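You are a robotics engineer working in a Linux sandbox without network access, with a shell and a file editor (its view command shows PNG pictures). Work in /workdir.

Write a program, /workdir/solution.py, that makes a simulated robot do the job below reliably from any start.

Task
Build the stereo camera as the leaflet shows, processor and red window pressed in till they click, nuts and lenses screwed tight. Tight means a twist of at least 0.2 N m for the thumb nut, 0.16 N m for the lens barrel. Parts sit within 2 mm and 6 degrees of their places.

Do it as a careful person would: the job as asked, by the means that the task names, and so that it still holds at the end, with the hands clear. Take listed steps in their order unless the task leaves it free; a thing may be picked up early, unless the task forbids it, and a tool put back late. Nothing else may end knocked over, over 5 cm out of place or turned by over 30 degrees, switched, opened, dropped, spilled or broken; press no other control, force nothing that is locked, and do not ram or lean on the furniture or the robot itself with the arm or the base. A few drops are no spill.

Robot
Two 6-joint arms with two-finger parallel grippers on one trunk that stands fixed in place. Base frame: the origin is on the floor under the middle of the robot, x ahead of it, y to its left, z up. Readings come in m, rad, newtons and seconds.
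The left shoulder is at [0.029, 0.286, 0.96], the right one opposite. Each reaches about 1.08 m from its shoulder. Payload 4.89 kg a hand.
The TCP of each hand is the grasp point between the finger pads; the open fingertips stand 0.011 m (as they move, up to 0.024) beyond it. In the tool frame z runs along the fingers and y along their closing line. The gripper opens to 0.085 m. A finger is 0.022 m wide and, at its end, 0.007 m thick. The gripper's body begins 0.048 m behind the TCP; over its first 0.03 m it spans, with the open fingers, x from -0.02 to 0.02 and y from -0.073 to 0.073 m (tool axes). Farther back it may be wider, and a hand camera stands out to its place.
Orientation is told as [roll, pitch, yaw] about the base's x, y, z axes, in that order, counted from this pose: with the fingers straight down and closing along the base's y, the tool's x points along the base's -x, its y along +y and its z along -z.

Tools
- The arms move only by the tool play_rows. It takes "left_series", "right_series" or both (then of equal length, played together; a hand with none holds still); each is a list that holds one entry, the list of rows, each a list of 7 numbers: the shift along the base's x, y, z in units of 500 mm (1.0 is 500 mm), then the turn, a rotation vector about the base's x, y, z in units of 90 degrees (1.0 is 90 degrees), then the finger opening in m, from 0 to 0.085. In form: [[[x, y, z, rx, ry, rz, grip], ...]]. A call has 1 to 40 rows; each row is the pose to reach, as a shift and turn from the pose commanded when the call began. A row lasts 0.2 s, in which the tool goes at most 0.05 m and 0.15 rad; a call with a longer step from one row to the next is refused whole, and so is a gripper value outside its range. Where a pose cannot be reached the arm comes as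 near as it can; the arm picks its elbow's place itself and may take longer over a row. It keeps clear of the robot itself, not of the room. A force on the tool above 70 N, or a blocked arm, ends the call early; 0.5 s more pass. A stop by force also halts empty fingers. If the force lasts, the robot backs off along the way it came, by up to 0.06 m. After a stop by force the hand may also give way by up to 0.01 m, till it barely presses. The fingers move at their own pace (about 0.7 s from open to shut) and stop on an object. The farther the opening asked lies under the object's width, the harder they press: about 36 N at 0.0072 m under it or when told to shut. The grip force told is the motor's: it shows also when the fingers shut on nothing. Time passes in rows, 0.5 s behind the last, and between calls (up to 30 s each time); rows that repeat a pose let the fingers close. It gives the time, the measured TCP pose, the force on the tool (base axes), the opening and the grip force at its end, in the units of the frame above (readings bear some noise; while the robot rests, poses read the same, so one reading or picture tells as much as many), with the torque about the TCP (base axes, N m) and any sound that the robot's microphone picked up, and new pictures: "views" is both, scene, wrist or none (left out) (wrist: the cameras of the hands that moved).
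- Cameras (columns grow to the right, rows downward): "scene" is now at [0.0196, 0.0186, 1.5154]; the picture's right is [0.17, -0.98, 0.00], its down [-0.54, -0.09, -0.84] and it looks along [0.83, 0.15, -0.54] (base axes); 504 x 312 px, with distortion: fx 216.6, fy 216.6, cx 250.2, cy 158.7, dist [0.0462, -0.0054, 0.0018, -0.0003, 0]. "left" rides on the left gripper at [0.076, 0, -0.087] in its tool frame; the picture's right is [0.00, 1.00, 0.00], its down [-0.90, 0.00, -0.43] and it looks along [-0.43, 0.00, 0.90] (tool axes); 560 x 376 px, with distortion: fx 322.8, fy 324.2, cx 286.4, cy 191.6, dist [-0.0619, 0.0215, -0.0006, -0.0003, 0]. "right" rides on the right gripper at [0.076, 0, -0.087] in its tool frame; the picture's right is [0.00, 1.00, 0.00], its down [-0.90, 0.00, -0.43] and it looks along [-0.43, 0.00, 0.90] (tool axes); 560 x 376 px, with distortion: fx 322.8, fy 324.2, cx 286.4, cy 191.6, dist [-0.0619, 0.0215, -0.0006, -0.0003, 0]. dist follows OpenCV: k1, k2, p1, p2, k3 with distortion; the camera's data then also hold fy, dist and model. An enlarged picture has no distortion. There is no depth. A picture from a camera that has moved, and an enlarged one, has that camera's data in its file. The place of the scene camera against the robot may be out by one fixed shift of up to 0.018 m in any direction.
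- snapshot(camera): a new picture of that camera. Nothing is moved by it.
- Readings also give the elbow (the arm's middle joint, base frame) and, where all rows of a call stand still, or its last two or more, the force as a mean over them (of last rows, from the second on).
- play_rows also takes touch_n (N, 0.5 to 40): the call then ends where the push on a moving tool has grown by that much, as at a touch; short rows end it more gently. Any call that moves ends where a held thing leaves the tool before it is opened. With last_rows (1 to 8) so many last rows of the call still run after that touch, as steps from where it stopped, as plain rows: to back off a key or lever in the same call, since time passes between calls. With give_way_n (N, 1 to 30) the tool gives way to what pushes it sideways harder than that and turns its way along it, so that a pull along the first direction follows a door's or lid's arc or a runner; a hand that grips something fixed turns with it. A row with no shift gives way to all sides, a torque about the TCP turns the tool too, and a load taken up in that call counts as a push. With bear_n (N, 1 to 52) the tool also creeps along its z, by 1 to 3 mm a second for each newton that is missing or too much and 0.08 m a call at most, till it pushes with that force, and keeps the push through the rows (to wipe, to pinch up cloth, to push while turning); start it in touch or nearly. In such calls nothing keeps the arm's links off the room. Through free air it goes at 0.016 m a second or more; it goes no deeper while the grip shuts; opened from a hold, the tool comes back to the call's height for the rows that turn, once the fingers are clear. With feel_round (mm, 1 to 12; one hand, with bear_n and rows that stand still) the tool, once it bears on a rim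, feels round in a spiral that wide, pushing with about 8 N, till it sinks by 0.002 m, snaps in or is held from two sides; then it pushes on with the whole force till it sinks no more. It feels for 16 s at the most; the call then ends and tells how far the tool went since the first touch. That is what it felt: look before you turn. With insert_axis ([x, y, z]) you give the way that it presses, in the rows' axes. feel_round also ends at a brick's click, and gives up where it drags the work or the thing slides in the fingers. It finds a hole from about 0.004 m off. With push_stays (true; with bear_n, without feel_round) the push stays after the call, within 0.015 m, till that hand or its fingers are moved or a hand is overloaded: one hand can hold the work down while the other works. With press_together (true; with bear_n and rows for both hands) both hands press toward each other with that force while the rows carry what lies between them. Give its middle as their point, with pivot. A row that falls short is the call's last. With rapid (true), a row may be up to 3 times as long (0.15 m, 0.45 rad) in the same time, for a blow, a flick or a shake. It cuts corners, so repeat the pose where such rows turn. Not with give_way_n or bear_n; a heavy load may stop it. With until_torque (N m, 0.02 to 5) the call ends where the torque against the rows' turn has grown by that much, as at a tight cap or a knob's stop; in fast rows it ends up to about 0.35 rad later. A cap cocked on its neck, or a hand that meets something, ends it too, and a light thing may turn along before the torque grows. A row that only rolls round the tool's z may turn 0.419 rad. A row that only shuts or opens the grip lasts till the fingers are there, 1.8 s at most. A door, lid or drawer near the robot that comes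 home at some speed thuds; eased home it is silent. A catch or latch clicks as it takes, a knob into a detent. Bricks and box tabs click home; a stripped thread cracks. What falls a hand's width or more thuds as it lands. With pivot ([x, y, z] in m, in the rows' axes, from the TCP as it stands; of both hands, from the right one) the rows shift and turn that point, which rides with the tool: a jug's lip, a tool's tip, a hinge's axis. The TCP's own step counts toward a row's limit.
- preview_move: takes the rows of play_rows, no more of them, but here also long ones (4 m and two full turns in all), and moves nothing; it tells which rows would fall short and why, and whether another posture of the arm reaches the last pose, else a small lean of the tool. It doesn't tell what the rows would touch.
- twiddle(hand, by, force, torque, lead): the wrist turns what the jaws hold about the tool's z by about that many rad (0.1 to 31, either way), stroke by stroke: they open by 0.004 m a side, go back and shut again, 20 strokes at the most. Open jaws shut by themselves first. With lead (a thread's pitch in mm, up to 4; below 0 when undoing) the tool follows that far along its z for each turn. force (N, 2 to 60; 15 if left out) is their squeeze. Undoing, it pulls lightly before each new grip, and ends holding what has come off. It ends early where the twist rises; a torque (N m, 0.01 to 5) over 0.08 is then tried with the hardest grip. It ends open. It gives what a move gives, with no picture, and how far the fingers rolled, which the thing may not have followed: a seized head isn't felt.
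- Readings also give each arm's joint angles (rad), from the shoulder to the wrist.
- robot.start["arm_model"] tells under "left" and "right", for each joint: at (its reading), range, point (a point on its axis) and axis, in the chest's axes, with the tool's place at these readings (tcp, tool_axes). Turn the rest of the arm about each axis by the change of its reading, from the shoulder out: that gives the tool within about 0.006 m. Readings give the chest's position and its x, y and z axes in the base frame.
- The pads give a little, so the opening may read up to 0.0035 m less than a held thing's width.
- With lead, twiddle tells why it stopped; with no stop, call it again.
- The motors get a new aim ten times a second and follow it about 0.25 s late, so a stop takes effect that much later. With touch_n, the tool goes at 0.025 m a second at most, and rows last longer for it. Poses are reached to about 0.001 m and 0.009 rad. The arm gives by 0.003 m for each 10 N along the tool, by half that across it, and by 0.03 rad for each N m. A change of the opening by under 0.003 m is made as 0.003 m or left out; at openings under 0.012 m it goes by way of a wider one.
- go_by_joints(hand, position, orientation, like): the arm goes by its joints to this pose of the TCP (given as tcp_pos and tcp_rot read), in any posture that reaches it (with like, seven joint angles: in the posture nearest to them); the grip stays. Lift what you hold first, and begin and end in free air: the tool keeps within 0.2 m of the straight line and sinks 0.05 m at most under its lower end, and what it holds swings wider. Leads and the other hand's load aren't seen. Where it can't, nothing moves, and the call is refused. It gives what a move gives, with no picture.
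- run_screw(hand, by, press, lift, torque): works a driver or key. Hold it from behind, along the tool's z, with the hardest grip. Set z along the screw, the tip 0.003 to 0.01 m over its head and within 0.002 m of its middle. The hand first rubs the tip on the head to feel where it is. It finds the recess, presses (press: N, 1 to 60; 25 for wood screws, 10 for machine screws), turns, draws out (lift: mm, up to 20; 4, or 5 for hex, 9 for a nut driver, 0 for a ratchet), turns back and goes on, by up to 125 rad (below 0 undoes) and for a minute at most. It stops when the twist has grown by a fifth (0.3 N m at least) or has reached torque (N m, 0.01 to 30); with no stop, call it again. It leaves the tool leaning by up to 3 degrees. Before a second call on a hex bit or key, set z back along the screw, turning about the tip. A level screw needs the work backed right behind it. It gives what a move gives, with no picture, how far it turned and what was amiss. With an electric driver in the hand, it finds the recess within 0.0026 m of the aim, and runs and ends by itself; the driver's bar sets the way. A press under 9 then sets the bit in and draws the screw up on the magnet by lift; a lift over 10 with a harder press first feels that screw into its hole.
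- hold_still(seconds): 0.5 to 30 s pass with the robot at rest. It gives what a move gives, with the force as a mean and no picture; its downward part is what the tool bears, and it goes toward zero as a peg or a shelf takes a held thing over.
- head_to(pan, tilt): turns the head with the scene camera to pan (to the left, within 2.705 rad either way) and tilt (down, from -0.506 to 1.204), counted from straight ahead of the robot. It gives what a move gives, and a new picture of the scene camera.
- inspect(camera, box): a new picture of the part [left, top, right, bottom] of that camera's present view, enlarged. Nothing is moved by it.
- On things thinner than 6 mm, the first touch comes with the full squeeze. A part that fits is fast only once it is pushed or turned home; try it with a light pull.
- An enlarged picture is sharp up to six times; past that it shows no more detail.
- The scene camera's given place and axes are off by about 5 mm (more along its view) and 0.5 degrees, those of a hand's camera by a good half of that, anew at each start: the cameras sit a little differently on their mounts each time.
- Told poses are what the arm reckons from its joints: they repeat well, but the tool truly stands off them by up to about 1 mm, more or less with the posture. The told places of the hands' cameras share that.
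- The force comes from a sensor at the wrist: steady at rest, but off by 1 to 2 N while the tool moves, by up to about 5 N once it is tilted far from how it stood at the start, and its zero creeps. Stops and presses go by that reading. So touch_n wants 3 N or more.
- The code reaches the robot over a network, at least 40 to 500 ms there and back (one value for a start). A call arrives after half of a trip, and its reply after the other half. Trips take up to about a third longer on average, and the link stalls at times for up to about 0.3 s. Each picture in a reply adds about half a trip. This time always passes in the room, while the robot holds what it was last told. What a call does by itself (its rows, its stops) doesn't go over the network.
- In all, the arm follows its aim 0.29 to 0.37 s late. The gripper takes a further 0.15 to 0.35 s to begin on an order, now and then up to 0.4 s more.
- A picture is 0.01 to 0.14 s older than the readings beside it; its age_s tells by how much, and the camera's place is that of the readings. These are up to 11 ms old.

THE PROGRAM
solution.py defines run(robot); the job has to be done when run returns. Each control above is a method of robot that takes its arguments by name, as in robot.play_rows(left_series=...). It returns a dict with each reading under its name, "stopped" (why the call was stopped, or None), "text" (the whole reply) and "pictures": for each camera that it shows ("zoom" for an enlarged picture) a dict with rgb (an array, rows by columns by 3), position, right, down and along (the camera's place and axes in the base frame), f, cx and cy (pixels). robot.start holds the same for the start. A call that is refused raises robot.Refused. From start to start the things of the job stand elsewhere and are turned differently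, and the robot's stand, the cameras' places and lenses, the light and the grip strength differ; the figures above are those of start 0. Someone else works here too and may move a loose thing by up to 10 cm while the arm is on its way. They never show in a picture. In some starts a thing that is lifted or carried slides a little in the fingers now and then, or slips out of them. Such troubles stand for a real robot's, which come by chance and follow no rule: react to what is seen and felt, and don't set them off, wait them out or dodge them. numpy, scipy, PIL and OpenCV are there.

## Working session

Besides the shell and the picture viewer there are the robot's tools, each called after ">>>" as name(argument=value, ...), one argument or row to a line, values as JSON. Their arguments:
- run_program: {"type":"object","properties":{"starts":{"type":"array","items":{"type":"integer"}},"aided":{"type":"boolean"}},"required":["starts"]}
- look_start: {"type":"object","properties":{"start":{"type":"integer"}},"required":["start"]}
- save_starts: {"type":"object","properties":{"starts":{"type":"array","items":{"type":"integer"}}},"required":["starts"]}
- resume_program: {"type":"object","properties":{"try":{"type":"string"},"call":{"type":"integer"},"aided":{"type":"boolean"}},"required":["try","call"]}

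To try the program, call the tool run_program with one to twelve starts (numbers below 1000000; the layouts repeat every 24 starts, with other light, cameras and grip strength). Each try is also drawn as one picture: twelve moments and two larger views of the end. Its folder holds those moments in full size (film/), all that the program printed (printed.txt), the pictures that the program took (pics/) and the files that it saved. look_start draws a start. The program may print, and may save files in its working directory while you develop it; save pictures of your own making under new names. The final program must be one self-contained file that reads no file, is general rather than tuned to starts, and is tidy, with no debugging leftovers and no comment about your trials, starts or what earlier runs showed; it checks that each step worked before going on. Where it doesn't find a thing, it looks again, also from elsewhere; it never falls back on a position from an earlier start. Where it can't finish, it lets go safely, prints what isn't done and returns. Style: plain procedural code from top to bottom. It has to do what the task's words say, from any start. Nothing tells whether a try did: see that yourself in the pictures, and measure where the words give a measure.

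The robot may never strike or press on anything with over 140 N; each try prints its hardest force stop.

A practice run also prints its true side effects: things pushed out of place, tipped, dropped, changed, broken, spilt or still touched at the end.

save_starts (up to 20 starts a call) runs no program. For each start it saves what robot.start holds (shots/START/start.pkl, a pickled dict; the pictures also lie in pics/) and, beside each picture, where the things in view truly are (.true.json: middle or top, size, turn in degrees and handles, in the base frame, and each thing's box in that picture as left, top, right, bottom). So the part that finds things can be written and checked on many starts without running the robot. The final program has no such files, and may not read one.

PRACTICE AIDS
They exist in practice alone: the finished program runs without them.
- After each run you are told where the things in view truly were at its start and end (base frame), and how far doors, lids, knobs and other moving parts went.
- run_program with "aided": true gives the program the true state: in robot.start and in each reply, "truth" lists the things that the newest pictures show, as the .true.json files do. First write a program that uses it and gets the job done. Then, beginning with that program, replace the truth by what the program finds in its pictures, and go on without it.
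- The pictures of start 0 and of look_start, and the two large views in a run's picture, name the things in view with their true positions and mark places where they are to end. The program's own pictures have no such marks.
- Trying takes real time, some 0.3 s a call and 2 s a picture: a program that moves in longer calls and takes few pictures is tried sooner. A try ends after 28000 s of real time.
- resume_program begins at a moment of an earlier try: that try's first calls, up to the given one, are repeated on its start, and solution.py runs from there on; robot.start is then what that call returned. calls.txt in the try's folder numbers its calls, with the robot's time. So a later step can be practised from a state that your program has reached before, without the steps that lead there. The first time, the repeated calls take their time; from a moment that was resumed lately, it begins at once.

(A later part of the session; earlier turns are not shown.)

```bash
cd /workdir; cat src/45_survey.py src/50_plan.py
```

```text
# ---------------------------------------------------------------- Finding the parts that stand on the table

def colours(image):
    """The colour of each pixel against the table's green."""
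    logs = np.log(image + 10)
    colour = np.dstack([logs[..., ::2] - logs[..., 1:2], logs.mean(2)])
    green = (colour[..., 0] < -0.08) & (colour[..., 1] < 0) & (image[..., 1] > 50)
    return colour - (np.median(colour[green], 0) if green.mean() > 0.02 else (-0.15, -0.1, 5))


def off_table(image):
    colour = colours(image)
    return (norm(colour[..., :2], axis=2) > 0.11) | (colour[..., 2] < -0.8)


def coloured_like(image, kind):
    """Which pixels have the part's colour, which glare may have paled."""
    seen, known = (np.multiply(colour, (1, 1, 0.2)) for colour in (colours(image), COLOURS[kind]))
    expected = np.clip(seen @ known / (known @ known), 0.6, 1)[..., None] * known
    return norm(seen - expected, axis=2) < 0.45 * norm(expected, axis=2)


def silhouette(view, corners, margin=0):
    at, depth = project(view, corners)
    shape, border = np.zeros(view["image"].shape[:2], np.uint8), cv2.convexHull(at.round().astype(np.int32))
    if depth.min() > 30:
        cv2.fillConvexPoly(shape, border, 1)
        cv2.polylines(shape, [border], True, 1, 1 + int(2 * margin * view["f"] / depth.mean()))
    return shape > 0


def on_level(view, pixels, level):
    """The points at this height that the pixels show."""
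    rays = np.column_stack([(pixels - view["centre"]) / view["f"], np.ones(len(pixels))]) @ view["pose"][:3, :3].T
    return view["pose"][:3, 3] + rays * (level - view["pose"][2, 3]) / np.minimum(rays[:, 2:], -0.1)


def extent(view, blob):
    """The pose of a blob, with x along its longer side, and its length."""
    points = on_level(view, np.argwhere(blob)[:, ::-1], TABLE + 10)
    middle, sides, angle = cv2.minAreaRect(points[:, :2].astype(np.float32))
    return frame((*middle, TABLE + 10), (np.radians(angle) + (sides[0] < sides[1]) * pi / 2) * Z), max(sides)


def identify(hand, view, place, length):
    """The upright part that makes a blob of this length at this place in the view, if there is one."""
    if 200 < length < 330:
        guesses = [(kind, yaw_of(place) + flip, 0.1) for kind in ("plate", "cover") for flip in (0, pi)]
    elif 10 < length < 85:
        guesses = [(kind, yaw, pi / 4 + 0.1) for kind, model in PARTS.items()
                   if 0.2 < model["radius"] / length < 1.2 for yaw in np.arange(0, model["period"] or 1, pi / 2)]
    else:
        return None
    closer, middle = zoom(hand, place[:3, 3], length / 2 + 12), project(view, place[:3, 3])[0]
    best, found = 0.76, None
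    for kind, yaw, swing in guesses:
        thing = {"kind": kind, "seat": None}
        guess = frame(on_level(view, middle[None], TABLE + PARTS[kind]["height"] / 2)[0], yaw * Z)
        thing["pose"], share = measure(thing, closer, upright(guess, TABLE), 10, swing)
        if share > best:
            best, found = share, thing
    return found


def look_around(hand):
    """Brings what is known of the parts and of the bare table up to date with all that the hand's camera shows.
    Gives the places where something lies that is no upright part."""
    view = zoom(hand, tool(hand)[:3, 3], np.inf)
    taken = off_table(view["image"])
    for thing in [thing for thing in things if thing["seat"] is None]:
        shape = silhouette(view, hull(thing))
        whole = shape.sum() > 30 and not shape[[0, -1]].any() and not shape[:, [0, -1]].any()
        if whole and taken[shape].mean() < 0.15:
            forget(thing)
    fingers = [carry(tool(hand), box_points(finger_boxes(gap_of(hand))[side::2], 50)) for side in (0, 1)]
    veiled = silhouette(view, fingers[0], 2) | silhouette(view, fingers[1], 2)
    strange, places = np.zeros_like(taken), []
    while True:
        for thing in things:
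            taken &= ~silhouette(view, hull(thing), 6)
        count, labels, boxes, _ = cv2.connectedComponentsWithStats((taken & ~strange & ~veiled).astype(np.uint8))
        whole = np.all((boxes[:, :2] > 0) & (boxes[:, :2] + boxes[:, 2:4] < taken.shape[::-1]), 1)
        blobs = [label for label in range(1, count) if whole[label] and boxes[label, 4] > 25]
        if not blobs:
            break
        blob = labels == max(blobs, key=lambda label: boxes[label, 4])
        place, length = extent(view, blob)
        found = identify(hand, view, place, length)
        if found and not any(norm((found["pose"] - thing["pose"])[:2, 3]) < 12 for thing in things):
            things.append(found)
        elif binary_dilation(blob)[veiled].any():
            veiled |= blob
        else:
            strange |= blob
            if 10 < length < 330 and place[0, 3] < 1080 and abs(place[1, 3]) < 570:
                places.append(place)
    at = project(view, CELLS)[0]
    state = sample(np.where(strange, 1, np.where(taken | veiled, 0, 2)).astype(np.float32), at)
    inside = np.all((at > 2) & (at < np.array(taken.shape[::-1]) - 3), 2)
    bench["bare"][inside & (state == 2)] = 1
    bench["bare"][inside & (state == 1)] = 0
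    return places


# ---------------------------------------------------------------- Making out a part that has fallen

def clearance(points):
    """How far the points lie outside all known parts."""
    return heights_over(solids_around(), points).max(1).min(0, initial=np.inf)


def likely_points(kind, views, place):
    """Up to six points around the place, outside the known parts, at which the views show the part's colour."""
    model = PARTS[kind]
    if model["long"]:
        return [np.r_[place[:2, 3], TABLE + 32]]
    points, found = grid((80, 80, 32), 4) + (*place[:2, 3], TABLE + 36), []
    free = clearance(points)
    votes = (free > 3) & (np.minimum(free, points[:, 2] - TABLE) < 22)
    for view in views:
        at, depth = project(view, points)
        size, patches = min(model["radius"], 16) * view["f"] / depth.mean(), view["patches"].astype(np.float32)
        spots = cv2.GaussianBlur(patches, (0, 0), 0.6 * size) - cv2.GaussianBlur(patches, (0, 0), 2 * size)
        votes = votes * np.maximum(sample(np.pad(spots[1:-1, 1:-1], 1), at[None])[0], 0.02)
    while len(found) < 6 and votes.max() > 0.08 ** len(views):
        found.append(points[votes.argmax()])
        votes[norm((points - found[-1])[:, :2], axis=1) < 22] = 0
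    return found


def slanted(kind, yaw):
    """The attitudes of a part that lies top up, level or propped on something; a long one keeps about its yaw."""
    model = PARTS[kind]
    if model["long"]:
        yaws = [yaw + flip + swing for flip in (0, pi) for swing in grid([0.3], 0.06)[:, 0]]
    else:
        yaws = np.arange(0, model["period"] or 0.1, 0.3)
    most = np.array([0.45, min(0.45, 12 / model["radius"]), 0])
    slants = [np.zeros(3)] + [most * frame(turn=way * pi / 3 * Z)[:3, 0] for way in range(6)]
    return [frame(turn=yaw * Z) @ frame(turn=slant) for yaw in yaws for slant in slants]


def tumbled(kind):
    """The attitudes of a part that leans far over, lies on its side or is upside down."""
    if PARTS[kind]["period"]:
        ways, yaws, lying = np.arange(24) * pi / 12, (0, pi / 2), 1.83
        inverted = [(way, pi, 0) for way in ways[:12]]
    else:
        ways, yaws, lying, inverted = np.arange(36) * pi / 18, (0,), pi / 2, [(0, pi, 0)]
    angles = inverted + [(way, tilt, yaw) for tilt in (0.8, lying) for way in ways for yaw in yaws]
    return [frame(turn=turn) for turn in Rotation.from_euler("ZYZ", angles).as_rotvec()]


def believable(thing, views, share):
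    """Whether enough edges bear the thing's pose out, its colour shows there, and it neither floats nor is sunk
    into the table or another part."""
    needed = 0.5 if thing["kind"] not in TUMBLING else 0.65 if top_up(thing["pose"]) else 0.35
    patches = np.concatenate([view["patches"][silhouette(view, hull(thing))] for view in views])
    middle = carry(thing["pose"], [PARTS[thing["kind"]]["height"] / 2 * Z])
    lowest = hull(thing)[:, 2].min() - TABLE
    borne = lowest > -4.5 and min(lowest, clearance(hull(thing)).min()) < 8
    return share > needed and patches.mean() > 0.2 and clearance(middle)[0] > 2 and borne


def best_attitude(thing, views, point, attitudes):
    """Tries the thing in each attitude around the point. Gives the best pose that can be believed, if there is
    one, after the share of the edges that bear it out."""
    model, starts, fits = PARTS[thing["kind"]], [], [(0, 0, None)]
    span, grain = np.clip(model["radius"] / 2, 6, 20), np.clip(model["radius"] / 8, 2, 4)
    shifts, skip = grid((span, span, 16 if model["long"] else 10), grain), 1 + int(model["radius"] / 25)
    for attitude in attitudes:
        pose = frame(point) @ attitude @ frame(-model["height"] / 2 * Z)
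        lowest = carry(pose, model["corners"])[:, 2].min() - TABLE
        level = grain * max(0, round(lowest / grain))
        pose = raised(pose, level - lowest)
        sights = [(view, edges) for view in views if len(edges := shown(thing, pose, view)[::skip])]
        starts.append(search(sights, [pose], shifts[shifts[:, 2] >= -level], grain))
    for pose, _ in sorted(starts, key=lambda start: -start[1])[:6]:
        for _ in range(3):
            sights = [(view, edges) for view in views if len(edges := shown(thing, pose, view)) > 8]
            if len(sights) < 2:
                break
            pose, share = fit(sights, pose, (5, 5, 5, 0.15, 0.15, 0.15 if model["period"] else 1e-4), pose)
        else:
            if believable(dict(thing, pose=pose), views, share):
                fits.append(((share - 0.25) * sum(len(edges) for _, edges in sights), share, pose))
    return max(fits, key=lambda entry: entry[0])[1:]


def make_out(kind, views, place):
    """The part of this kind that the views show around the place, however it lies, if there is one."""
    thing, fits = {"kind": kind, "seat": None}, [(0, None)]
    views = [dict(view, patches=coloured_like(view["image"], kind)) for view in views]
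    for point in likely_points(kind, views, place):
        fits.append(best_attitude(thing, views, point, slanted(kind, yaw_of(place))))
        if kind in TUMBLING and fits[-1][0] < 0.82:
            fits.append(best_attitude(thing, views, point, tumbled(kind)))
        if max(share for share, _ in fits) > 0.5:
            break
    share, pose = max(fits, key=lambda entry: entry[0])
    return dict(thing, pose=pose) if share else None


# ---------------------------------------------------------------- Choosing hand, hold and place

FINGER_ROOM = 16        # how much wider than a part the fingers come down around it
RELEASE_ROOM = 6        # and how much wider they open to let go of it
HIGHEST = TABLE + 130   # the TCP has to get this high over any place that it works at


@cache
def hand_points(opening):
    boxes = finger_boxes(opening)
    return np.vstack([box_points(boxes[:2], 4), box_points(boxes[2:], 8), box_points(BODY_BOXES, 15)])


def gaps(points, solids):
    """How far each solid lies from the nearest of the points."""
    return heights_over(solids, points).max(1).min(1)


def stretch_left(hand, point, turned=DOWN):
    """How far the arm stays short of its full stretch with the tool over the point."""
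    return posture(hand, frame((*point[:2], HIGHEST) - turned[:3, 3]) @ turned)[0]


def strain(hand, pose, opening, solids):
    """How awkward a pose of the tool is: infinite where the arm can't take it or the hand would touch something."""
    slack, _, roll = posture(hand, pose)
    slack = min(slack, stretch_left(hand, pose[:3, 3], pose))
    if slack < 4 or abs(roll) > 2.85:
        return np.inf
    points = carry(pose, hand_points(opening))
    points = points[points[:, 2] < max(TABLE + 85, points[:, 2].min() + 1)]
    room = gaps(points, solids[gaps(pose[None, :3, 3], solids) < norm(points - pose[:3, 3], axis=1).max() + 12])
    if np.any(room < 0.5) or points[:, 2].min() < TABLE + 1:
        return np.inf
    return 0.5 * abs(roll) + 20 / slack + np.sum(6 / (room[room < 12] + 2) - 6 / 14)


def cheapest(ways):
    """The possible ones of these ways, by the cost that each begins with."""
    return sorted((way for way in ways if way[0] < np.inf), key=lambda way: way[0])


def holds(kind, pitch, roll):
    """The poses of the tool, in the part's frame, with which it can hold the upright part. To reach farther
    it can lean about its closing line (pitch) and across it (roll)."""
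    model = PARTS[kind]
    leaning = 4 + 4 * np.sin(abs(pitch)) + (model["width"] / 2 + 2) * np.sin(abs(roll))
    fingertip = frame((-7 * np.sign(pitch), 0, tip_reach(model["width"]))) @ DOWN
    return [frame((x, 0, leaning if pitch or roll else model["grip_at"]), yaw * Z)
            @ frame(turn=roll * X) @ frame(turn=pitch * Y) @ fingertip
            for yaw in model["grip_yaws"] for x in ((0, -25, 25) if model["long"] else (0,))]


def takes(thing, start, room=FINGER_ROOM, leans=((0, 0),)):
    """The ways to take the thing at the start, the least awkward first: (cost, hand, hold)."""
    solids, opening = solids_around(thing), PARTS[thing["kind"]]["width"] + room
    return cheapest((strain(hand, start @ hold, opening, solids) + 4 * abs(pitch) + 8 * abs(roll)
                     + 0.04 * abs(carry(hold, 22 * Z)[0]), hand, hold)
                    for pitch, roll in leans for hold in holds(thing["kind"], pitch, roll) for hand in SIDES)


def leaning_takes(thing):
    rolls = (0, 0.15, -0.15, 0.3, -0.3) if thing["kind"] in ("cover", "processor") else (0,)
    return takes(thing, thing["pose"], leans=[(pitch, roll) for pitch in grid([0.61], 0.15)[:, 0] for roll in rolls])


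def alike(kind, pose):
    """The poses in which the part is the same as in this one."""
    return [pose @ frame(turn=turn * Z) for turn in np.arange(0, 2 * pi - 0.01, PARTS[kind]["period"] or pi / 12)]


def direct_way(thing, start, goal):
    """The least awkward way to take the thing from start to goal in one upright hold: (cost, hand, hold, goal)."""
    model, solids, ways = PARTS[thing["kind"]], solids_around(thing), []
    options = takes(thing, start)
    for side in SIDES:
        for cost, hand, hold in [option for option in options if option[1] == side][:24 if model["period"] else 3]:
            ways += [(cost + strain(hand, end @ hold, model["width"] + RELEASE_ROOM, solids)
                      + 0.15 * abs(coordinates(hand, end @ hold) - coordinates(hand, start @ hold))[6], hand, hold, end)
                     for end in alike(thing["kind"], goal)]
    return min(ways, key=lambda way: way[0], default=(np.inf, None, None, None))


def room_map(thing, turned):
    """For each cell of the map: how much bare table there would be around the thing there, turned as in this pose."""
    bare, footprint = bench["bare"].copy(), np.zeros((31, 31), np.uint8)
    for other in things:
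        if other is not thing:
            block_out(bare, other)
    corners = PARTS[thing["kind"]]["corners"] @ turned[:2, :3].T
    cv2.fillConvexPoly(footprint, cv2.convexHull(np.round(15 + corners / CELL).astype(np.int32)), 1)
    return cv2.erode(CELL * (cv2.distanceTransform(bare, cv2.DIST_L2, 5) - 1), footprint, borderValue=0)


def free_spots(thing, toward):
    """Poses in which the thing would stand free on the table, the roomiest and least out of the way first."""
    places, spots = CELLS[::2, ::2].reshape(-1, 3), []
    detour = norm(places - thing["pose"][:3, 3], axis=1) + 1.2 * norm(places - toward, axis=1)
    for turn in grid([pi / 2], pi / 12)[:, 0] if PARTS[thing["kind"]]["period"] else [0]:
        yaw = yaw_of(thing["pose"]) + turn
        room = room_map(thing, frame(turn=yaw * Z))[::2, ::2].ravel()
        spots += [(way / 100 + 60 / gap + abs(turn), place, yaw)
                  for way, gap, place in zip(detour, room, places) if gap > 12]
    return (frame(place, yaw * Z) for _, place, yaw in cheapest(spots))


def stopover(thing, hand, hold, toward, suits=lambda spot: True):
    """A free spot where this hold can set the thing down and that suits what is to come, if there is one."""
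    solids, opening = solids_around(thing), PARTS[thing["kind"]]["width"] + FINGER_ROOM
    spots = (spot for spot in free_spots(thing, toward)
             if stretch_left(hand, spot[:3, 3]) > 20 and suits(spot) and strain(hand, spot @ hold, opening, solids) < 4)
    return next(spots, None)


def grip_lines(kind, tilt):
    """Where to hold a part that is to be put down at this tilt: the tool's yaws, the solid that the pads meet
    and points along the middle of it. The processor stays lying only on a long side, so it is laid by its ends."""
    model = PARTS[kind]
    if kind == "processor" and abs(tilt) > 1:
        return (0, pi), model["solids"][1], grid((10, 0, 0), 1) + Z
    yaws = np.arange(4) * pi / 2 if kind == "processor" else model["grip_yaws"]
    return yaws, model["solids"][0], np.outer(np.arange(*ends_of(model["solids"][0])) + 0.5, Z)


def turning_holds(thing, tilt):
    """The holds that can take a fallen part as it lies and put it down at this tilt from upright, with the
    fingertips clear of what is under it both times: (cost, hold, width, the part's pose over the new spot)."""
    model, floor = PARTS[thing["kind"]], hull(thing)[:, 2].min()
    yaws, solid, core = grip_lines(thing["kind"], tilt)
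    for yaw in yaws:
        turned = frame(turn=yaw * Z)
        width, tips = width_of(solid, turned[:3, 1]), carry(turned, grid((12, 0, 20), 1.5) + 15 * Z)
        laid = frame(turn=tilt * Y) @ inv(turned) @ frame(-model["height"] / 2 * Z)
        laid = raised(laid, -carry(laid, model["corners"])[:, 2].min())
        for lean in grid([1.16], 0.115)[:, 0]:
            fingers = turned @ frame(turn=(lean - tilt) * Y)
            slope, steepness = (thing["pose"] @ fingers)[2, 1:3]
            if steepness < 0.4 or abs(slope) > 0.5:
                continue
            on_pad = (core - tips[:, None]) @ fingers[:3, :3]
            contact = np.sum((np.abs(on_pad[..., 0]) < 9.5) & (on_pad[..., 2] > 1.5), 1)
            merit = np.minimum(contact, 12) - 0.1 * np.abs(on_pad[..., 0].mean(1))
            corners = tips[:, None] + carry(fingers, grid((1, 1, 0), 1) * (11, width / 2 + 14, 0))
            merit *= (abs(tilt) > 1 or corners[..., 2].min(1) > 2.5) & (carry(laid, corners)[..., 2].min(1) > 1.5)
            height = carry(thing["pose"], corners)[..., 2].min(1) - floor
            for best in {np.argmax(merit * (height > margin)) for margin in (1.5, 3.5, 6, 11)}:
                if merit[best] > 3.5 and height[best] > 1.5:
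                    cost = 30 / merit[best] + lean ** 2 + np.arccos(min(steepness, 1)) ** 2 + 6 * abs(slope)
                    hold = frame(tips[best]) @ fingers @ frame(tip_reach(width) * Z) @ DOWN
                    yield cost + 6 * abs(tilt), hold, width, laid


def way_up(thing):
    """How to put a fallen part down upright, or at least nearer to that, if there is a way: (hand, hold, width,
    room, new pose). It is put down with the hand leaning sideways, so that the wrist keeps clear of the table."""
    lying, solids = np.arccos(min(thing["pose"][2, 2], 1)), solids_around(thing)
    for tilts in ((0, 0.25, -0.25), (1.72, -1.72), (pi,))[:1 + (lying > 0.6) + (lying > 2.2)]:
        options = [option for tilt in tilts for option in turning_holds(thing, tilt)]
        for room in (FINGER_ROOM, FINGER_ROOM / 2, FINGER_ROOM / 4):
            ways = cheapest((cost + strain(hand, thing["pose"] @ hold, width + room, solids), hand, hold, width, laid)
                            for cost, hold, width, laid in options for hand in SIDES)
            for _, hand, hold, width, laid in ways[:4]:
                for yaw in (pi / 2, -pi / 2):
                    stand_in = dict(thing, pose=frame(thing["pose"][:3, 3], yaw * Z))
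                    spot = stopover(stand_in, hand, laid @ hold, (720, 240 * SIDES[hand], TABLE))
                    if spot is not None:
                        return hand, hold, width, room, spot @ laid
    return None


# ---------------------------------------------------------------- Getting about

def route(hand, goal):
    """The poses of the tool from here to the goal that take its load round other things rather than over them."""
    load, ends = hands[hand]["load"], [aim(hand), goal]
    if not load:
        return ends
    first, last = (end @ hands[hand]["in_hand"] for end in ends)
    tight = np.minimum(room_map(load, first), room_map(load, last)) < 5
    nodes = [cell for cell in CELLS[::4, ::4][~tight[::4, ::4]]
             if all(stretch_left(hand, cell, end) > 40 for end in ends)]
    nodes = np.array([first[:3, 3], last[:3, 3], *nodes])[:, :2]
    cells = cells_at(np.linspace(nodes[:, None], nodes, 40))
    lengths = norm(nodes[:, None] - nodes, axis=2) * (1 + 10 * tight[cells[..., 1], cells[..., 0]].mean(0))
    before, path = shortest_path(lengths + 60, indices=0, return_predecessors=True)[1], [1]
    while path[0]:
        path.insert(0, before[path[0]])
    covered = np.cumsum(norm(np.diff(nodes[path], axis=0), axis=1))
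    start, end = (coordinates(hand, pose) for pose in ends)
    for node, share in zip(path[1:-1], covered / (covered[-1] + 1e-9)):
        aside = nodes[node] - nodes[0] - share * (nodes[1] - nodes[0])
        ends.insert(-1, frame((*aside, 0)) @ pose_at(start + share * (end - start)))
    return ends


def clear_height(hand, stations):
    """The height of the TCP at which the hand and its load pass over all that is near the way through these poses."""
    load, leaning = hands[hand]["load"], max(station[2, 2] for station in stations) > -0.99
    way = np.concatenate([np.linspace(a[:3, 3], b[:3, 3], 30) for a, b in zip(stations, stations[1:] + stations[-1:])])
    reach = max(160 if leaning else 70, PARTS[load["kind"]]["radius"] + 45 if load else 0)
    top = max([TABLE + 10] + [hull(thing)[:, 2].max() for thing in things
                              if thing is not load and distance_to(thing, way) < reach])
    if not load:
        return top + 55
    corners = carry(hands[hand]["in_hand"], PARTS[load["kind"]]["corners"])
    return top + (28 if leaning else 12) - min((corners @ station[2, :3]).min() for station in stations)


def go(hand, goal, pace=45):
    """A move through free air, which nothing should stop."""
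    if not move(hand, goal, pace):
        raise Setback(f"the {hand} arm was stopped: {bench['readings']['stopped']}")


def settle(hand, goal):
    """The arm is set in whole millimetres and half degrees: trims it to the setting nearest to the goal."""
    grain = np.repeat([1, pi / 360], (3, 4))
    steps = np.round((coordinates(hand, goal) - coordinates(hand, tool(hand))) / grain)
    if steps.any():
        go(hand, pose_at(coordinates(hand, aim(hand)) + grain * steps), 4)


def cross(hand, goal):
    """Goes up, across and down to the goal."""
    stations, pace = route(hand, goal), 18 if hands[hand]["load"] else 45
    level = clear_height(hand, stations)
    for index, station in enumerate(stations):
        if station[2, 3] < level - 1 or 0 < index < len(stations) - 1:
            go(hand, raised(station, max(0, level - station[2, 3])), pace)
    go(hand, goal, pace)


def park(hand):
    cross(hand, frame((470, 430 * SIDES[hand], TABLE + 230)) @ DOWN)
    hands[hand]["out"] = False


def travel(hand, goal):
    """Crosses to the goal once the other arm has made room."""
    for other in SIDES:
        if other != hand and hands[other]["out"]:
            park(other)
    hands[hand]["out"] = True
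    cross(hand, goal)


def rise_over(hand, x, y, height=260, yaw=0):
    """Takes the camera high over this place; far places are looked at from nearer by, with the hand leaning."""
    place = frame((np.clip(x, 600, 820), np.clip(y, -520, 520), TABLE + height), -0.25 * (x > 780) * Y)
    travel(hand, place @ frame(turn=yaw * Z) @ DOWN)
    if hands[hand]["opening"] < 85:
        set_fingers(hand, 85)


def hand_for(pose):
    return "left" if pose[1, 3] > 0 else "right"


# ---------------------------------------------------------------- Searching

def seek(kind, place):
    """Looks from three sides for a part that may lie anyhow around the place, and notes it if it is there."""
    hand, (x, y), views = hand_for(place), place[:2, 3], []
    for yaw in (-1.7, 0, 1.7):
        rise_over(hand, x - 25 * np.cos(yaw), y - 25 * np.sin(yaw), 170, yaw)
        views.append(zoom(hand, (x, y, TABLE + 15), max(80, 1.2 * PARTS[kind]["radius"])))
    thing = make_out(kind, views, place)
    if thing is None:
        return
    thing["pose"] = raised(thing["pose"], max(0, TABLE - hull(thing)[:, 2].min()))
    if thing["pose"][2, 2] > 0.99:
        seat = inv(bench["work"]) @ thing["pose"] if "work" in bench else None
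        if height_of(thing) < 3:
            thing["pose"] = upright(thing["pose"], TABLE)
        elif seat is not None and any(is_in_place(kind, seat, step) for step in STEPS):
            thing["seat"] = upright(seat, seat[2, 3])
    things.append(thing)


def is_in_place(kind, seat, step):
    """Whether a part in this pose on the back plate sits as the step would put it."""
    period = PARTS[kind]["period"]
    turn = wrap(yaw_of(seat) * 2 * pi / period) * period / (2 * pi) if period else 0
    return (step["kind"] == kind and norm(seat[:2, 3] - (step["x"], 0)) < 2 and abs(turn) < 0.1
            and step["home"] - 2 < seat[2, 3] < step["rest"] + 1.5)


def scan(hand, x, y, height=260, wanted=None):
    """Looks at the table from over this place. While a part of the wanted kind is missing, whatever lies
    there and is no upright part is looked at closely."""
    rise_over(hand, x, y, height)
    for place in look_around(hand):
        if wanted and missing(wanted):
            seek(wanted, place)


def survey(shift=0, wanted=None):
    """Looks over the whole table within reach, or until a part of the wanted kind is found."""
    for hand in sorted(SIDES, key=lambda hand: not hands[hand]["out"]):
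        for x, y in ((660, 400), (660, 230), (660, 70), (810, 70), (810, 230), (810, 400)):
            if not loose(wanted):
                scan(hand, x - shift / 4, SIDES[hand] * y + shift, 260 + abs(shift) / 2, wanted)


def hunt(kind, last):
    """Looks for a part around the pose in which it was lost. What seems to stand just there is looked at closely."""
    scan(hand_for(last), last[0, 3] - 60, last[1, 3], wanted=kind)
    for thing in loose(kind):
        if norm((thing["pose"] - last)[:2, 3]) < 6 and not fallen(thing):
            forget(thing)
    if missing(kind):
        seek(kind, last)
```

```bash
cd /workdir; cat src/10_models.py src/20_vision.py src/30_arm.py
```

```text
# ---------------------------------------------------------------- What the parts look like
# An edge is sampled as rows of five vectors: the point, the edge's direction, the way out of the
# part, the way it has to face the camera to be seen, and the tint that is stronger inside than outside.

ANY = np.zeros(3)
LIGHT = np.ones(3) / 3
DARK = -LIGHT
RED = np.array([1, -1, 0])
GOLD = np.array([0.7, 0.3, -1])
GREEN = np.array([-1, 1.5, -0.7])
BLUE = np.array([-1, -0.2, 1.1])
PURPLE = np.array([0.4, -1.1, 0.6])
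VIOLET = np.array([-0.3, -0.9, 1])
GREY = np.array([1.2, -1.4, 0.5])
REDDER, GREENER, BLUER = np.eye(3)
NEAR, FAR = 1, -1


def ring(radius, z, tint, at=(0, 0), side=0, hole=False):
    count = int(np.clip(5 * radius, 20, 60))
    angles = (np.arange(count) + 0.5) * 2 * pi / count
    radial = np.column_stack([np.cos(angles), np.sin(angles), np.zeros(count)])
    out = -radial if hole else radial
    return np.stack([radial * radius + [*at, z], np.cross(Z, radial), out, side * out, np.tile(tint, (count, 1))], 1)


def line(start, end, out, tint, side=0, step=2.0):
    start, end = np.array(start, float), np.array(end, float)
    length = norm(end - start)
    count = max(2, round(length / step))
    points = start + np.outer((np.arange(count) + 0.5) / count, end - start)
    vectors = (end - start) / length, out, side * out, tint
    return np.stack([points, *(np.tile(vector, (count, 1)) for vector in vectors)], 1)


def rectangle(sx, sy, z, tint, at=(0, 0), side=0, step=2.0, trim=1.0):
    lines = []
    for out, along, across, length in ((X, Y, sx, sy), (-X, Y, sx, sy), (Y, X, sy, sx), (-Y, X, sy, sx)):
        middle, half = [*at, z] + out * across / 2, along * (length / 2 - trim)
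        lines.append(line(middle - half, middle + half, out, tint, side, step))
    return np.concatenate(lines)


def plate_edges():
    edges = [rectangle(257.7, 57, 9, GREY, step=4, trim=3),
             ring(10.48, 17.2, DARK, (18, 0), FAR), ring(10.48, 10, DARK, (18, 0), NEAR),
             rectangle(18, 32, 11.25, DARK, (-19, 0), FAR), rectangle(18, 32, 10, DARK, (-19, 0), NEAR)]
    for s in (1, -1):
        edges += [rectangle(30.3, 30.3, 11.1, VIOLET, (55 * s, 0), FAR, trim=3),
                  rectangle(30.3, 30.3, 10, DARK, (55 * s, 0), NEAR, trim=3)]
        for z, side in ((10, NEAR), (16.35, FAR)):
            edges += [line((13.7 * s - 19, -10, z), (13.7 * s - 19, 10, z), s * X, DARK, side),
                      line((-24, 21.7 * s, z), (-14, 21.7 * s, z), s * Y, DARK, side)]
    return edges


def plate_solids():
    solids = [block(258, 58, 0, 9), drum(10.5, 9, 17.2, (18, 0))]
    for s in (1, -1):
        solids += [drum(3, 9, 24, (113 * s, 0)), block(2.2, 23, 9, 16.3, (12.6 * s - 19, 0)),
                   block(13, 2.2, 9, 16.3, (-19, 20.6 * s))]
        solids += [drum(1.5, 9, 18, (x + 16.5 * s, 16.5 * s)) for x in (55, -55)]
    return solids


def processor_edges():
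    edges = [rectangle(22, 37.8, z, PURPLE, side=side, step=1.3) for z, side in ((1.6, FAR), (0, NEAR))]
    for s in (1, -1):
        edges.append(line((7.84 * s, -11, 18.15), (7.84 * s, 11, 18.15), s * X, PURPLE, FAR))
        edges += [line((fin - 0.4, 13 * s, 18.15), (fin + 0.4, 13 * s, 18.15), s * Y, PURPLE, FAR)
                  for fin in 3.57 * np.arange(-2, 3)]
    return edges


def cover_edges():
    edges = [rectangle(160.2, 53.4, 27.9, BLUE, side=FAR, step=5, trim=4),
             rectangle(159.2, 52.3, 0, BLUE, side=NEAR, step=5, trim=4)]
    for x, outer, inner, top in ((55, 16.74, 12.6, 34.5), (-55, 16.74, 12.6, 34.5), (18, 10.94, 7.18, 31.5)):
        edges += [ring(outer, top, REDDER, (x, 0)), ring(inner, top - 0.6, REDDER, (x, 0), NEAR, hole=True),
                  ring(inner + 0.4, top, REDDER, (x, 0), FAR, hole=True)]
    for s in (1, -1):
        edges.append(ring(3.53, 4.3, BLUER, (113 * s, 0), hole=True))
        for z, side in ((4.3, FAR), (0, NEAR)):
            edges.append(line((127 * s, -12, z), (127 * s, 12, z), s * X, BLUE, side))
            edges += [line((90 * s, 13.9 * t, z), (125 * s, 13.9 * t, z), t * Y, BLUE, side, 3) for t in (1, -1)]
    return edges


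def part(name, edges, solids, radius, height, period, width, grip_at, grip_yaws=np.arange(24) * pi / 12):
    """The first two edges are the part's outline, the others are marks on it. The period is the turn after which
    it is the same again: 0 for a round one. It is held by its first solid, across its width, with the fingertips
    at the height grip_at and the tool at one of the yaws."""
    return {"name": name, "edges": np.concatenate(edges), "marks": np.concatenate(edges[2:]),
            "solids": np.array(solids), "corners": np.concatenate([corners_of(solid) for solid in solids]),
            "radius": radius, "height": height, "period": period, "long": radius > 100,
            "width": width, "grip_at": grip_at, "grip_yaws": grip_yaws}


PARTS = {
    "plate": part("back plate", plate_edges(), plate_solids(), 132, 24, 2 * pi, 58, 2, (0, pi)),
    "processor": part("processor", processor_edges(), [block(16, 26, 1.6, 18), block(22, 38, 0, 1.6)],
                      22, 18.5, pi, 16, 7.5, (pi / 2, -pi / 2)),
    "projector": part("dot projector",
                      [ring(7.07, 22.5, GOLD, side=FAR), ring(6.98, 0.2, GOLD, side=NEAR),
                       ring(3.97, 24.1, GOLD, hole=True)],
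                      [drum(7, 0, 24)], 7, 24, 0, 14, 10),
    "board": part("sensor board",
                  [rectangle(40.63, 40.63, 1.6, GREEN, side=FAR), rectangle(40.83, 40.83, 0, GREEN, side=NEAR),
                   ring(12.5, 13.1, -GREENER, side=FAR), ring(12.5, 1.6, -GREENER, side=NEAR),
                   ring(3.1, 1.65, RED, (16.53, 16.53)), ring(3.1, 1.65, RED, (-16.53, -16.53))],
                  [drum(12.5, 0, 13.4), block(41, 41, 0, 1.6)], 29, 13.6, pi, 25, 4),
    "filter": part("filter cell",
                   [ring(9.06, 12.75, RED, side=FAR), ring(8.96, 0.56, RED, side=NEAR),
                    ring(6.55, 13.4, RED, hole=True)],
                   [drum(9, 0, 13.5)], 9, 14, 0, 18, 7),
    "cover": part("front cover", cover_edges(),
                  [block(160, 54, 0, 28.5), block(254, 28, 0, 4.3), drum(16.7, 0, 34.5, (55, 0)),
                   drum(16.7, 0, 34.5, (-55, 0)), drum(11, 0, 31.5, (18, 0))],
                  128, 35, 2 * pi, 54, 6, (0, pi)),
    "nut": part("thumb nut",
                [ring(12.24, 15.18, GREY, side=FAR), ring(12.82, 14.8, GREY, side=NEAR),
                 ring(3.49, 15, LIGHT, side=FAR, hole=True), ring(3.49, 14.6, LIGHT, side=NEAR, hole=True)],
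                [drum(12.8, 5, 14.8), drum(8, 0, 5)], 13, 15, 0, 25.5, 4),
    "window": part("red window",
                   [ring(11.03, 14.3, RED, side=FAR), ring(11, 3.82, RED, side=NEAR), ring(6.98, 16.1, RED, hole=True)],
                   [drum(11, 4, 15), drum(7, 0, 4)], 11, 16, 0, 22, 7),
    "lens": part("lens barrel",
                 [ring(15.4, 32.7, DARK, side=FAR), ring(15.96, 6, DARK, side=NEAR),
                  ring(15.73, 28.95, LIGHT, side=NEAR), ring(15.73, 30.45, DARK, side=NEAR)],
                 [drum(16, 6, 32.5), drum(12.5, 0, 6)], 16.5, 33, 0, 32.6, 17.5),
}
# Each part's colour against the table's, as logarithms: of red over green, of blue over green, and of brightness.
COLOURS = {"plate": (0.15, 0.1, 0), "processor": (0.55, 0.87, -0.8), "projector": (0.24, -0.68, -0.55),
           "board": (-0.58, -0.32, -0.65), "filter": (0.7, -0.7, -0.5), "cover": (-0.26, 0.38, -0.35),
           "nut": (0.15, 0.1, 0.15), "window": (1.1, 0.02, -0.7), "lens": (0.12, 0.1, -1.1)}
TUMBLING = ("processor", "projector", "filter", "nut", "window", "lens")


def top_up(pose):
    return pose[2, 2] > 0.84


def contour(kind, pose, eye):
    """The edges to look for: the part's own while its top faces up, else the rims and flanks of its solids."""
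    model = PARTS[kind]
    if top_up(pose) or kind not in TUMBLING:
        return model["edges"]
    side, edges = np.cross(Z, carry(inv(pose), eye)), [model["marks"]]
    for solid in model["solids"]:
        sx, sy, (low, high) = width_of(solid, X), width_of(solid, Y), ends_of(solid)
        if model["period"]:
            edges += [rectangle(sx, sy, z, ANY) for z in (low, high)]
            flanks = [(s * sx * X + t * sy * Y) / 2 for s in (1, -1) for t in (1, -1)]
        else:
            edges += [ring(sx / 2 - 0.2, z, ANY) for z in (low + 0.2, high - 0.2)]
            flanks = [s * sx / 2 * side / norm(side) for s in (1, -1)]
        edges += [line(flank + low * Z, flank + high * Z, flank / norm(flank), ANY, step=1.3) for flank in flanks]
    return np.concatenate(edges)


# The leaflet's steps. For each: the part, its place along the back plate, and heights above the table of its
# underside: where it clears what it goes into, under which it has found its way in, where it comes to
# rest, and where it is home.
STEPS = [dict(zip(("kind", "x", "over", "entered", "rest", "home"), step)) for step in (
    ("processor", -19, 19.5, 15.2, 13.1, 12),
    ("projector", 18, 20.5, 14.5, 10, 10),
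    ("board", 55, 21, 16, 12, 12),
    ("board", -55, 21, 16, 12, 12),
    ("filter", 55, 28.5, 23.3, 21.1, 21.1),
    ("filter", -55, 28.5, 23.3, 21.1, 21.1),
    ("cover", 0, 38, 16, 10, 10),
    ("nut", 113, 27, 22.8, 21.3, 14.3),
    ("nut", -113, 27, 22.8, 21.3, 14.3),
    ("window", 18, 45, 41, 39, 37.9),
    ("lens", 55, 47.5, 43.8, 42.5, 38.5),
    ("lens", -55, 47.5, 43.8, 42.5, 38.5))]
PRESSED = {"processor": 18.4, "window": 15.7}     # the height of the face to press on
SCREWED = {"nut": 0.2, "lens": 0.16}            # the twist that counts as tight, in N m
PITCH = 1


def tip_reach(opening):
    """How far the fingertips stand beyond the TCP."""
    return np.interp(opening, [20, 40, 60, 72, 85], [24.2, 22.6, 19.0, 15.7, 10.95])


def finger_edges(opening):
    tip, inner = tip_reach(opening), opening / 2
    edges = []
    for s in (1, -1):
        edges += [line((10.95, s * (inner + 1.55), tip - 36), (10.95, s * (inner + 1.55), tip - 8), -s * Y, LIGHT),
                  line((10.95, s * (inner + 6.58), tip - 33), (10.95, s * (inner + 6.58), tip - 13), s * Y, LIGHT),
                  line((-10.95, s * inner, tip - 36), (-10.95, s * inner, tip - 8), -s * Y, DARK),
                  line((-4, s * inner, tip), (4, s * inner, tip), -s * Y, DARK, step=1.3),
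                  line((9.5, s * (inner + 1.5), tip - 1.28), (9.5, s * (inner + 5.8), tip - 1.28), Z, DARK, step=0.5),
                  line((10.95, s * (inner + 2.2), tip - 37.4), (10.95, s * (inner + 5.8), tip - 37.4), -Z, LIGHT,
                       step=0.7)]
    return np.concatenate(edges)


def finger_boxes(opening):
    """The fingers and their knuckles, as boxes from corner to corner in the tool's frame."""
    tip, inner = tip_reach(opening), opening / 2
    return [((-width, s * inner, tip - back), (width, s * (inner + thick), tip - front))
            for width, thick, front, back in ((11, 6.5, 0, 6.5), (11, 13, 6.5, 38), (14, 27, 38, 65)) for s in (1, -1)]


BODY_BOXES = [((-20, -73, -78), (20, 73, -48)), ((-45, -45, -200), (45, 45, -78)), ((40, -30, -130), (100, 30, -72))]


# ---------------------------------------------------------------- Measuring a part by its edges

def project(view, points):
    """Where points show in a view, and how far off they are."""
    seen = carry(inv(view["pose"]), points)
    depth = np.maximum(seen[..., 2], 1.0)
    return view["centre"] + view["f"] * seen[..., :2] / depth[..., None], depth


def sample(image, at):
    return cv2.remap(image, at.astype(np.float32), None, cv2.INTER_LINEAR, borderMode=cv2.BORDER_REPLICATE)


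def outline(edges, pose, view):
    """Where the edges show in a view, and the outward normal of each there."""
    at, along, out = (project(view, carry(pose, edges[:, 0] + step))[0]
                      for step in (0, 0.1 * edges[:, 1], 0.1 * edges[:, 2]))
    normal = (along - at)[:, ::-1] * [1, -1]
    normal *= (np.sign(np.sum(normal * (out - at), 1)) / (norm(normal, axis=1) + 1e-12))[:, None]
    return at, normal


def in_sight(edges, pose, view, solids):
    """The edges that face the camera, lie in the picture and are not behind one of the solids."""
    points, eye = carry(pose, edges[:, 0]), view["pose"][:3, 3]
    rays = (eye - points) @ pose[:3, :3]
    facing = np.sum(edges[:, 3] * rays, 1) > 0.03 * norm(rays, axis=1)
    at = project(view, points)[0]
    inside = np.all((at > 6) & (at < np.array(view["image"].shape[1::-1]) - 7), 1)
    return edges[(facing | ~edges[:, 3].any(1)) & inside & ~hidden(points, eye, solids)]


def strength(change, edges):
    """How well a change of colour from outside to inside speaks for each edge."""
    return np.where(edges[:, 4].any(1), np.einsum("snc,nc->sn", change, edges[:, 4]), norm(change, axis=2) / 1.7)


def search(sights, poses, shifts, grain):
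    """Of these poses, each moved by each shift, the one whose edges agree best with the views, and its score."""
    scores = np.tile(-0.3 * norm(shifts, axis=1), (len(poses), 1))
    for view, edges in sights:
        scale = view["f"] / project(view, carry(poses[0], edges[:, 0].mean(0)))[1]
        image = cv2.GaussianBlur(view["image"], (0, 0), max(0.4 * grain * scale, 0.3))
        for score, pose in zip(scores, poses):
            across = outline(edges, pose, view)[1] * max(0.7 * grain * scale, 1)
            at = project(view, carry(pose, edges[:, 0]) + shifts[:, None])[0]
            change = sample(image, at - across) - sample(image, at + across)
            score += np.sum(np.tanh(strength(change, edges) / 25) - 0.4, 1)
    best_pose, best_shift = np.unravel_index(scores.argmax(), scores.shape)
    return frame(shifts[best_shift]) @ poses[best_pose], scores.max()


def match(view, edges, pose, reach):
    """Looks across each edge for its step in the picture: gives the points, their pixels and their normals."""
    at, normal = outline(edges, pose, view)
    span = reach * view["f"] / np.median(project(view, carry(pose, edges[:, 0]))[1])
    steps = 0.5 * np.arange(-int(2 * span) - 5, int(2 * span) + 6)
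    profiles = sample(view["image"], at + steps[:, None, None] * normal)
    slope = strength(-8 * gaussian_filter1d(profiles, 2.0, axis=0, order=1, mode="nearest"), edges).T
    before, here, after = slope[:, :-2], slope[:, 1:-1], slope[:, 2:]
    merit = np.where((here >= before) & (here > after), here, 0) * np.exp(-0.5 * (steps[1:-1] / (0.8 * span + 1)) ** 2)
    offset = steps[1:-1] + 0.25 * (before - after) / np.minimum(before - 2 * here + after, -1e-9)
    offset = np.take_along_axis(offset, merit.argmax(1)[:, None], 1)
    found = merit.max(1) > np.where(edges[:, 4].any(1), 3, 6)
    return edges[found, 0], (at + offset * normal)[found], normal[found]


def fit(sights, pose, slack, prior):
    """Fits the pose to the views, within the slack (three shifts, three turns) of the prior one.
    Gives the pose and the share of the edges that were found where it puts them."""
    slack = np.array(slack, float)
    pixel = max(project(view, pose[:3, 3])[1] / view["f"] for view, _ in sights)
    tolerance = max(0.3, 0.9 * pixel)
    for reach in tolerance * np.array([5, 3.3, 2, 1.3]):
        matches = [(view, *match(view, edges, pose, reach)) for view, edges in sights]
        for _ in range(4):
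            slopes, misses = [], []
            for view, points, pixels, normals in matches:
                to_camera = inv(view["pose"]) @ pose
                seen = carry(to_camera, points)
                ray = seen[:, :2] / seen[:, 2:]
                misses.append(np.sum((ray - (pixels - view["centre"]) / view["f"]) * normals, 1) * seen[:, 2])
                push = np.column_stack([normals, -np.sum(normals * ray, 1)]) @ to_camera[:3, :3]
                slopes.append(np.hstack([push, np.cross(points, push)]))
            slopes, misses = np.concatenate(slopes), np.concatenate(misses)
            weighted = slopes.T / (tolerance * (1 + (misses / max(reach / 4, 0.3)) ** 2)) ** 2
            step = np.linalg.solve(weighted @ slopes + np.diag(slack ** -2),
                                   -weighted @ misses - twist(inv(prior) @ pose) / slack ** 2)
            pose = pose @ frame(step[:3], step[3:])
    return pose, np.sum(np.abs(misses) < tolerance) / sum(len(edges) for _, edges in sights)


# ---------------------------------------------------------------- Moving the arms

def call(control, **arguments):
    try:
        reply = getattr(bench["robot"], control)(**arguments)
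    except bench["robot"].Refused as refusal:
        raise Setback(f"{control} was refused: {refusal}")
    sounds = reply["text"].partition("heard:")[2]
    bench["clicked"] |= "snap" in sounds or "click" in sounds
    if "left_tcp_pos" in reply:
        bench["readings"] = reply
        for hand, state in hands.items():
            if state["load"]:
                state["load"]["pose"] = tool(hand) @ state["in_hand"]
    return reply


def reading(hand, name):
    return np.array(bench["readings"][f"{hand}_{name}"], float)


def gap_of(hand):
    return 1000 * reading(hand, "opening")


def tool(hand):
    turn = Rotation.from_euler("xyz", reading(hand, "tcp_rot")).as_rotvec()
    return frame(1000 * reading(hand, "tcp_pos"), turn) @ DOWN


def aim(hand):
    """The pose last commanded, from which rows are counted."""
    return hands[hand]["aim"]


def posture(hand, pose):
    """For a pose of the tool: how far the arm stays short of its full stretch and of the table, its heading
    and the wrist's roll."""
    wrist = carry(pose, -242 * Z) - hands[hand]["shoulder"]
    heading = np.arctan2(wrist[1], wrist[0]) + SIDES[hand] * np.arcsin(134 / max(norm(wrist[:2]), 134))
    across = np.array([-np.sin(heading), np.cos(heading), 0])
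    link = np.cross(pose[:3, 2], across)
    link /= norm(link)
    joint = wrist - 100 * link - (wrist @ across) * across
    slack = min(816.8 - norm(joint), joint[2] + hands[hand]["shoulder"][2] - TABLE - 100)
    return slack, heading, np.arctan2(-link @ pose[:3, 1], -link @ pose[:3, 0])


def coordinates(hand, pose):
    """A pose as place, lean and yaw, with the yaw counted the way that the wrist can get there."""
    axis = np.cross(-Z, pose[:3, 2])
    lean = axis * np.arccos(min(-pose[2, 2], 1.0)) / (norm(axis) + 1e-12)
    _, heading, roll = posture(hand, pose)
    yaw = heading + roll + wrap(yaw_of(frame(turn=-lean) @ pose @ DOWN) - heading - roll)
    return np.r_[pose[:3, 3], lean, yaw]


def pose_at(station):
    """The pose that has these coordinates."""
    return frame(station[:3], station[3:6]) @ frame(turn=station[6] * Z) @ DOWN


def play(hand, poses, **options):
    """Takes the tool through the poses, a row each."""
    start, turn, rows = aim(hand), np.zeros(3), []
    for pose in poses:
        short = twist(pose @ inv(start))[3:]
        turn = short if norm(short - turn) < pi else short * (1 - 2 * pi / norm(short))
        rows.append([*(pose - start)[:3, 3] / 500, *turn / (pi / 2), hands[hand]["opening"] / 1000])
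    reply = call("play_rows", **{f"{hand}_series": [rows]}, **options)
    told, real, stopped = poses[-1].copy(), tool(hand), reply["stopped"]
    if norm(twist(told @ inv(real))[3:]) > 0.03 or stopped and "row's line" not in stopped:
        told = real
    miss = (real - told)[:3, 3]
    told[:3, 3] += miss * np.where(np.abs(miss) > 1.3, 1, 0.3)
    hands[hand]["aim"] = told
    load = hands[hand]["load"]
    if load and ("left the tool" in (stopped or "") or gap_of(hand) < PARTS[load["kind"]]["width"] - 5):
        let_go(hand, FINGER_ROOM)
        lose(load)
        raise Setback(f"the {PARTS[load['kind']]['name']} slipped out of the fingers")
    return reply


def move(hand, goal, pace=45, **options):
    """Goes straight to the goal, by at most pace mm a row, and tells whether nothing stopped it."""
    start, end = coordinates(hand, aim(hand)), coordinates(hand, goal)
    way = end - start
    count = int(max(norm(way[:3]) / pace, (norm(way[3:6]) + abs(way[6])) / 0.13)) + 1
    speeds = np.r_[0.25, 0.6, np.ones(count - 1), 0.5, 0.15] if count > 1 and pace > 10 else np.ones(count)
    stations = start + np.outer(np.r_[np.cumsum(speeds) / speeds.sum(), 1], way)
    poses = [pose_at(station) for station in stations]
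    for rows in np.array_split(np.array(poses), len(poses) // 41 + 1):
        if play(hand, rows, **options)["stopped"]:
            return False
    return True


def set_fingers(hand, opening):
    hands[hand]["opening"] = float(np.clip(opening, 0, 85))
    play(hand, [aim(hand)] * 3)


def let_go(hand, room):
    load, hands[hand]["load"] = hands[hand]["load"], None
    set_fingers(hand, max(PARTS[load["kind"]]["width"], gap_of(hand)) + room)


def bear(hand, force):
    """Pushes along the fingers with this force for a moment."""
    play(hand, [aim(hand)] * 10, bear_n=force)


def roll_of(hand):
    return posture(hand, tool(hand))[2]


def spin(hand, start, end, pace, lead=0, **options):
    """From the start pose, rolls the wrist to the end by at most pace a row, rising by the lead for each turn.
    Tells what stopped it, if anything."""
    angle = end - roll_of(hand)
    speeds = np.r_[0, 0, np.minimum([0.05, 0.15, 0.3], pace), np.full(int(abs(angle) / pace), pace)]
    turns = angle * np.cumsum(speeds) / speeds.sum()
    poses = [raised(start @ frame(turn=-turn * Z), lead * turn / (2 * pi)) for turn in turns]
    return play(hand, poses, **options)["stopped"]
```

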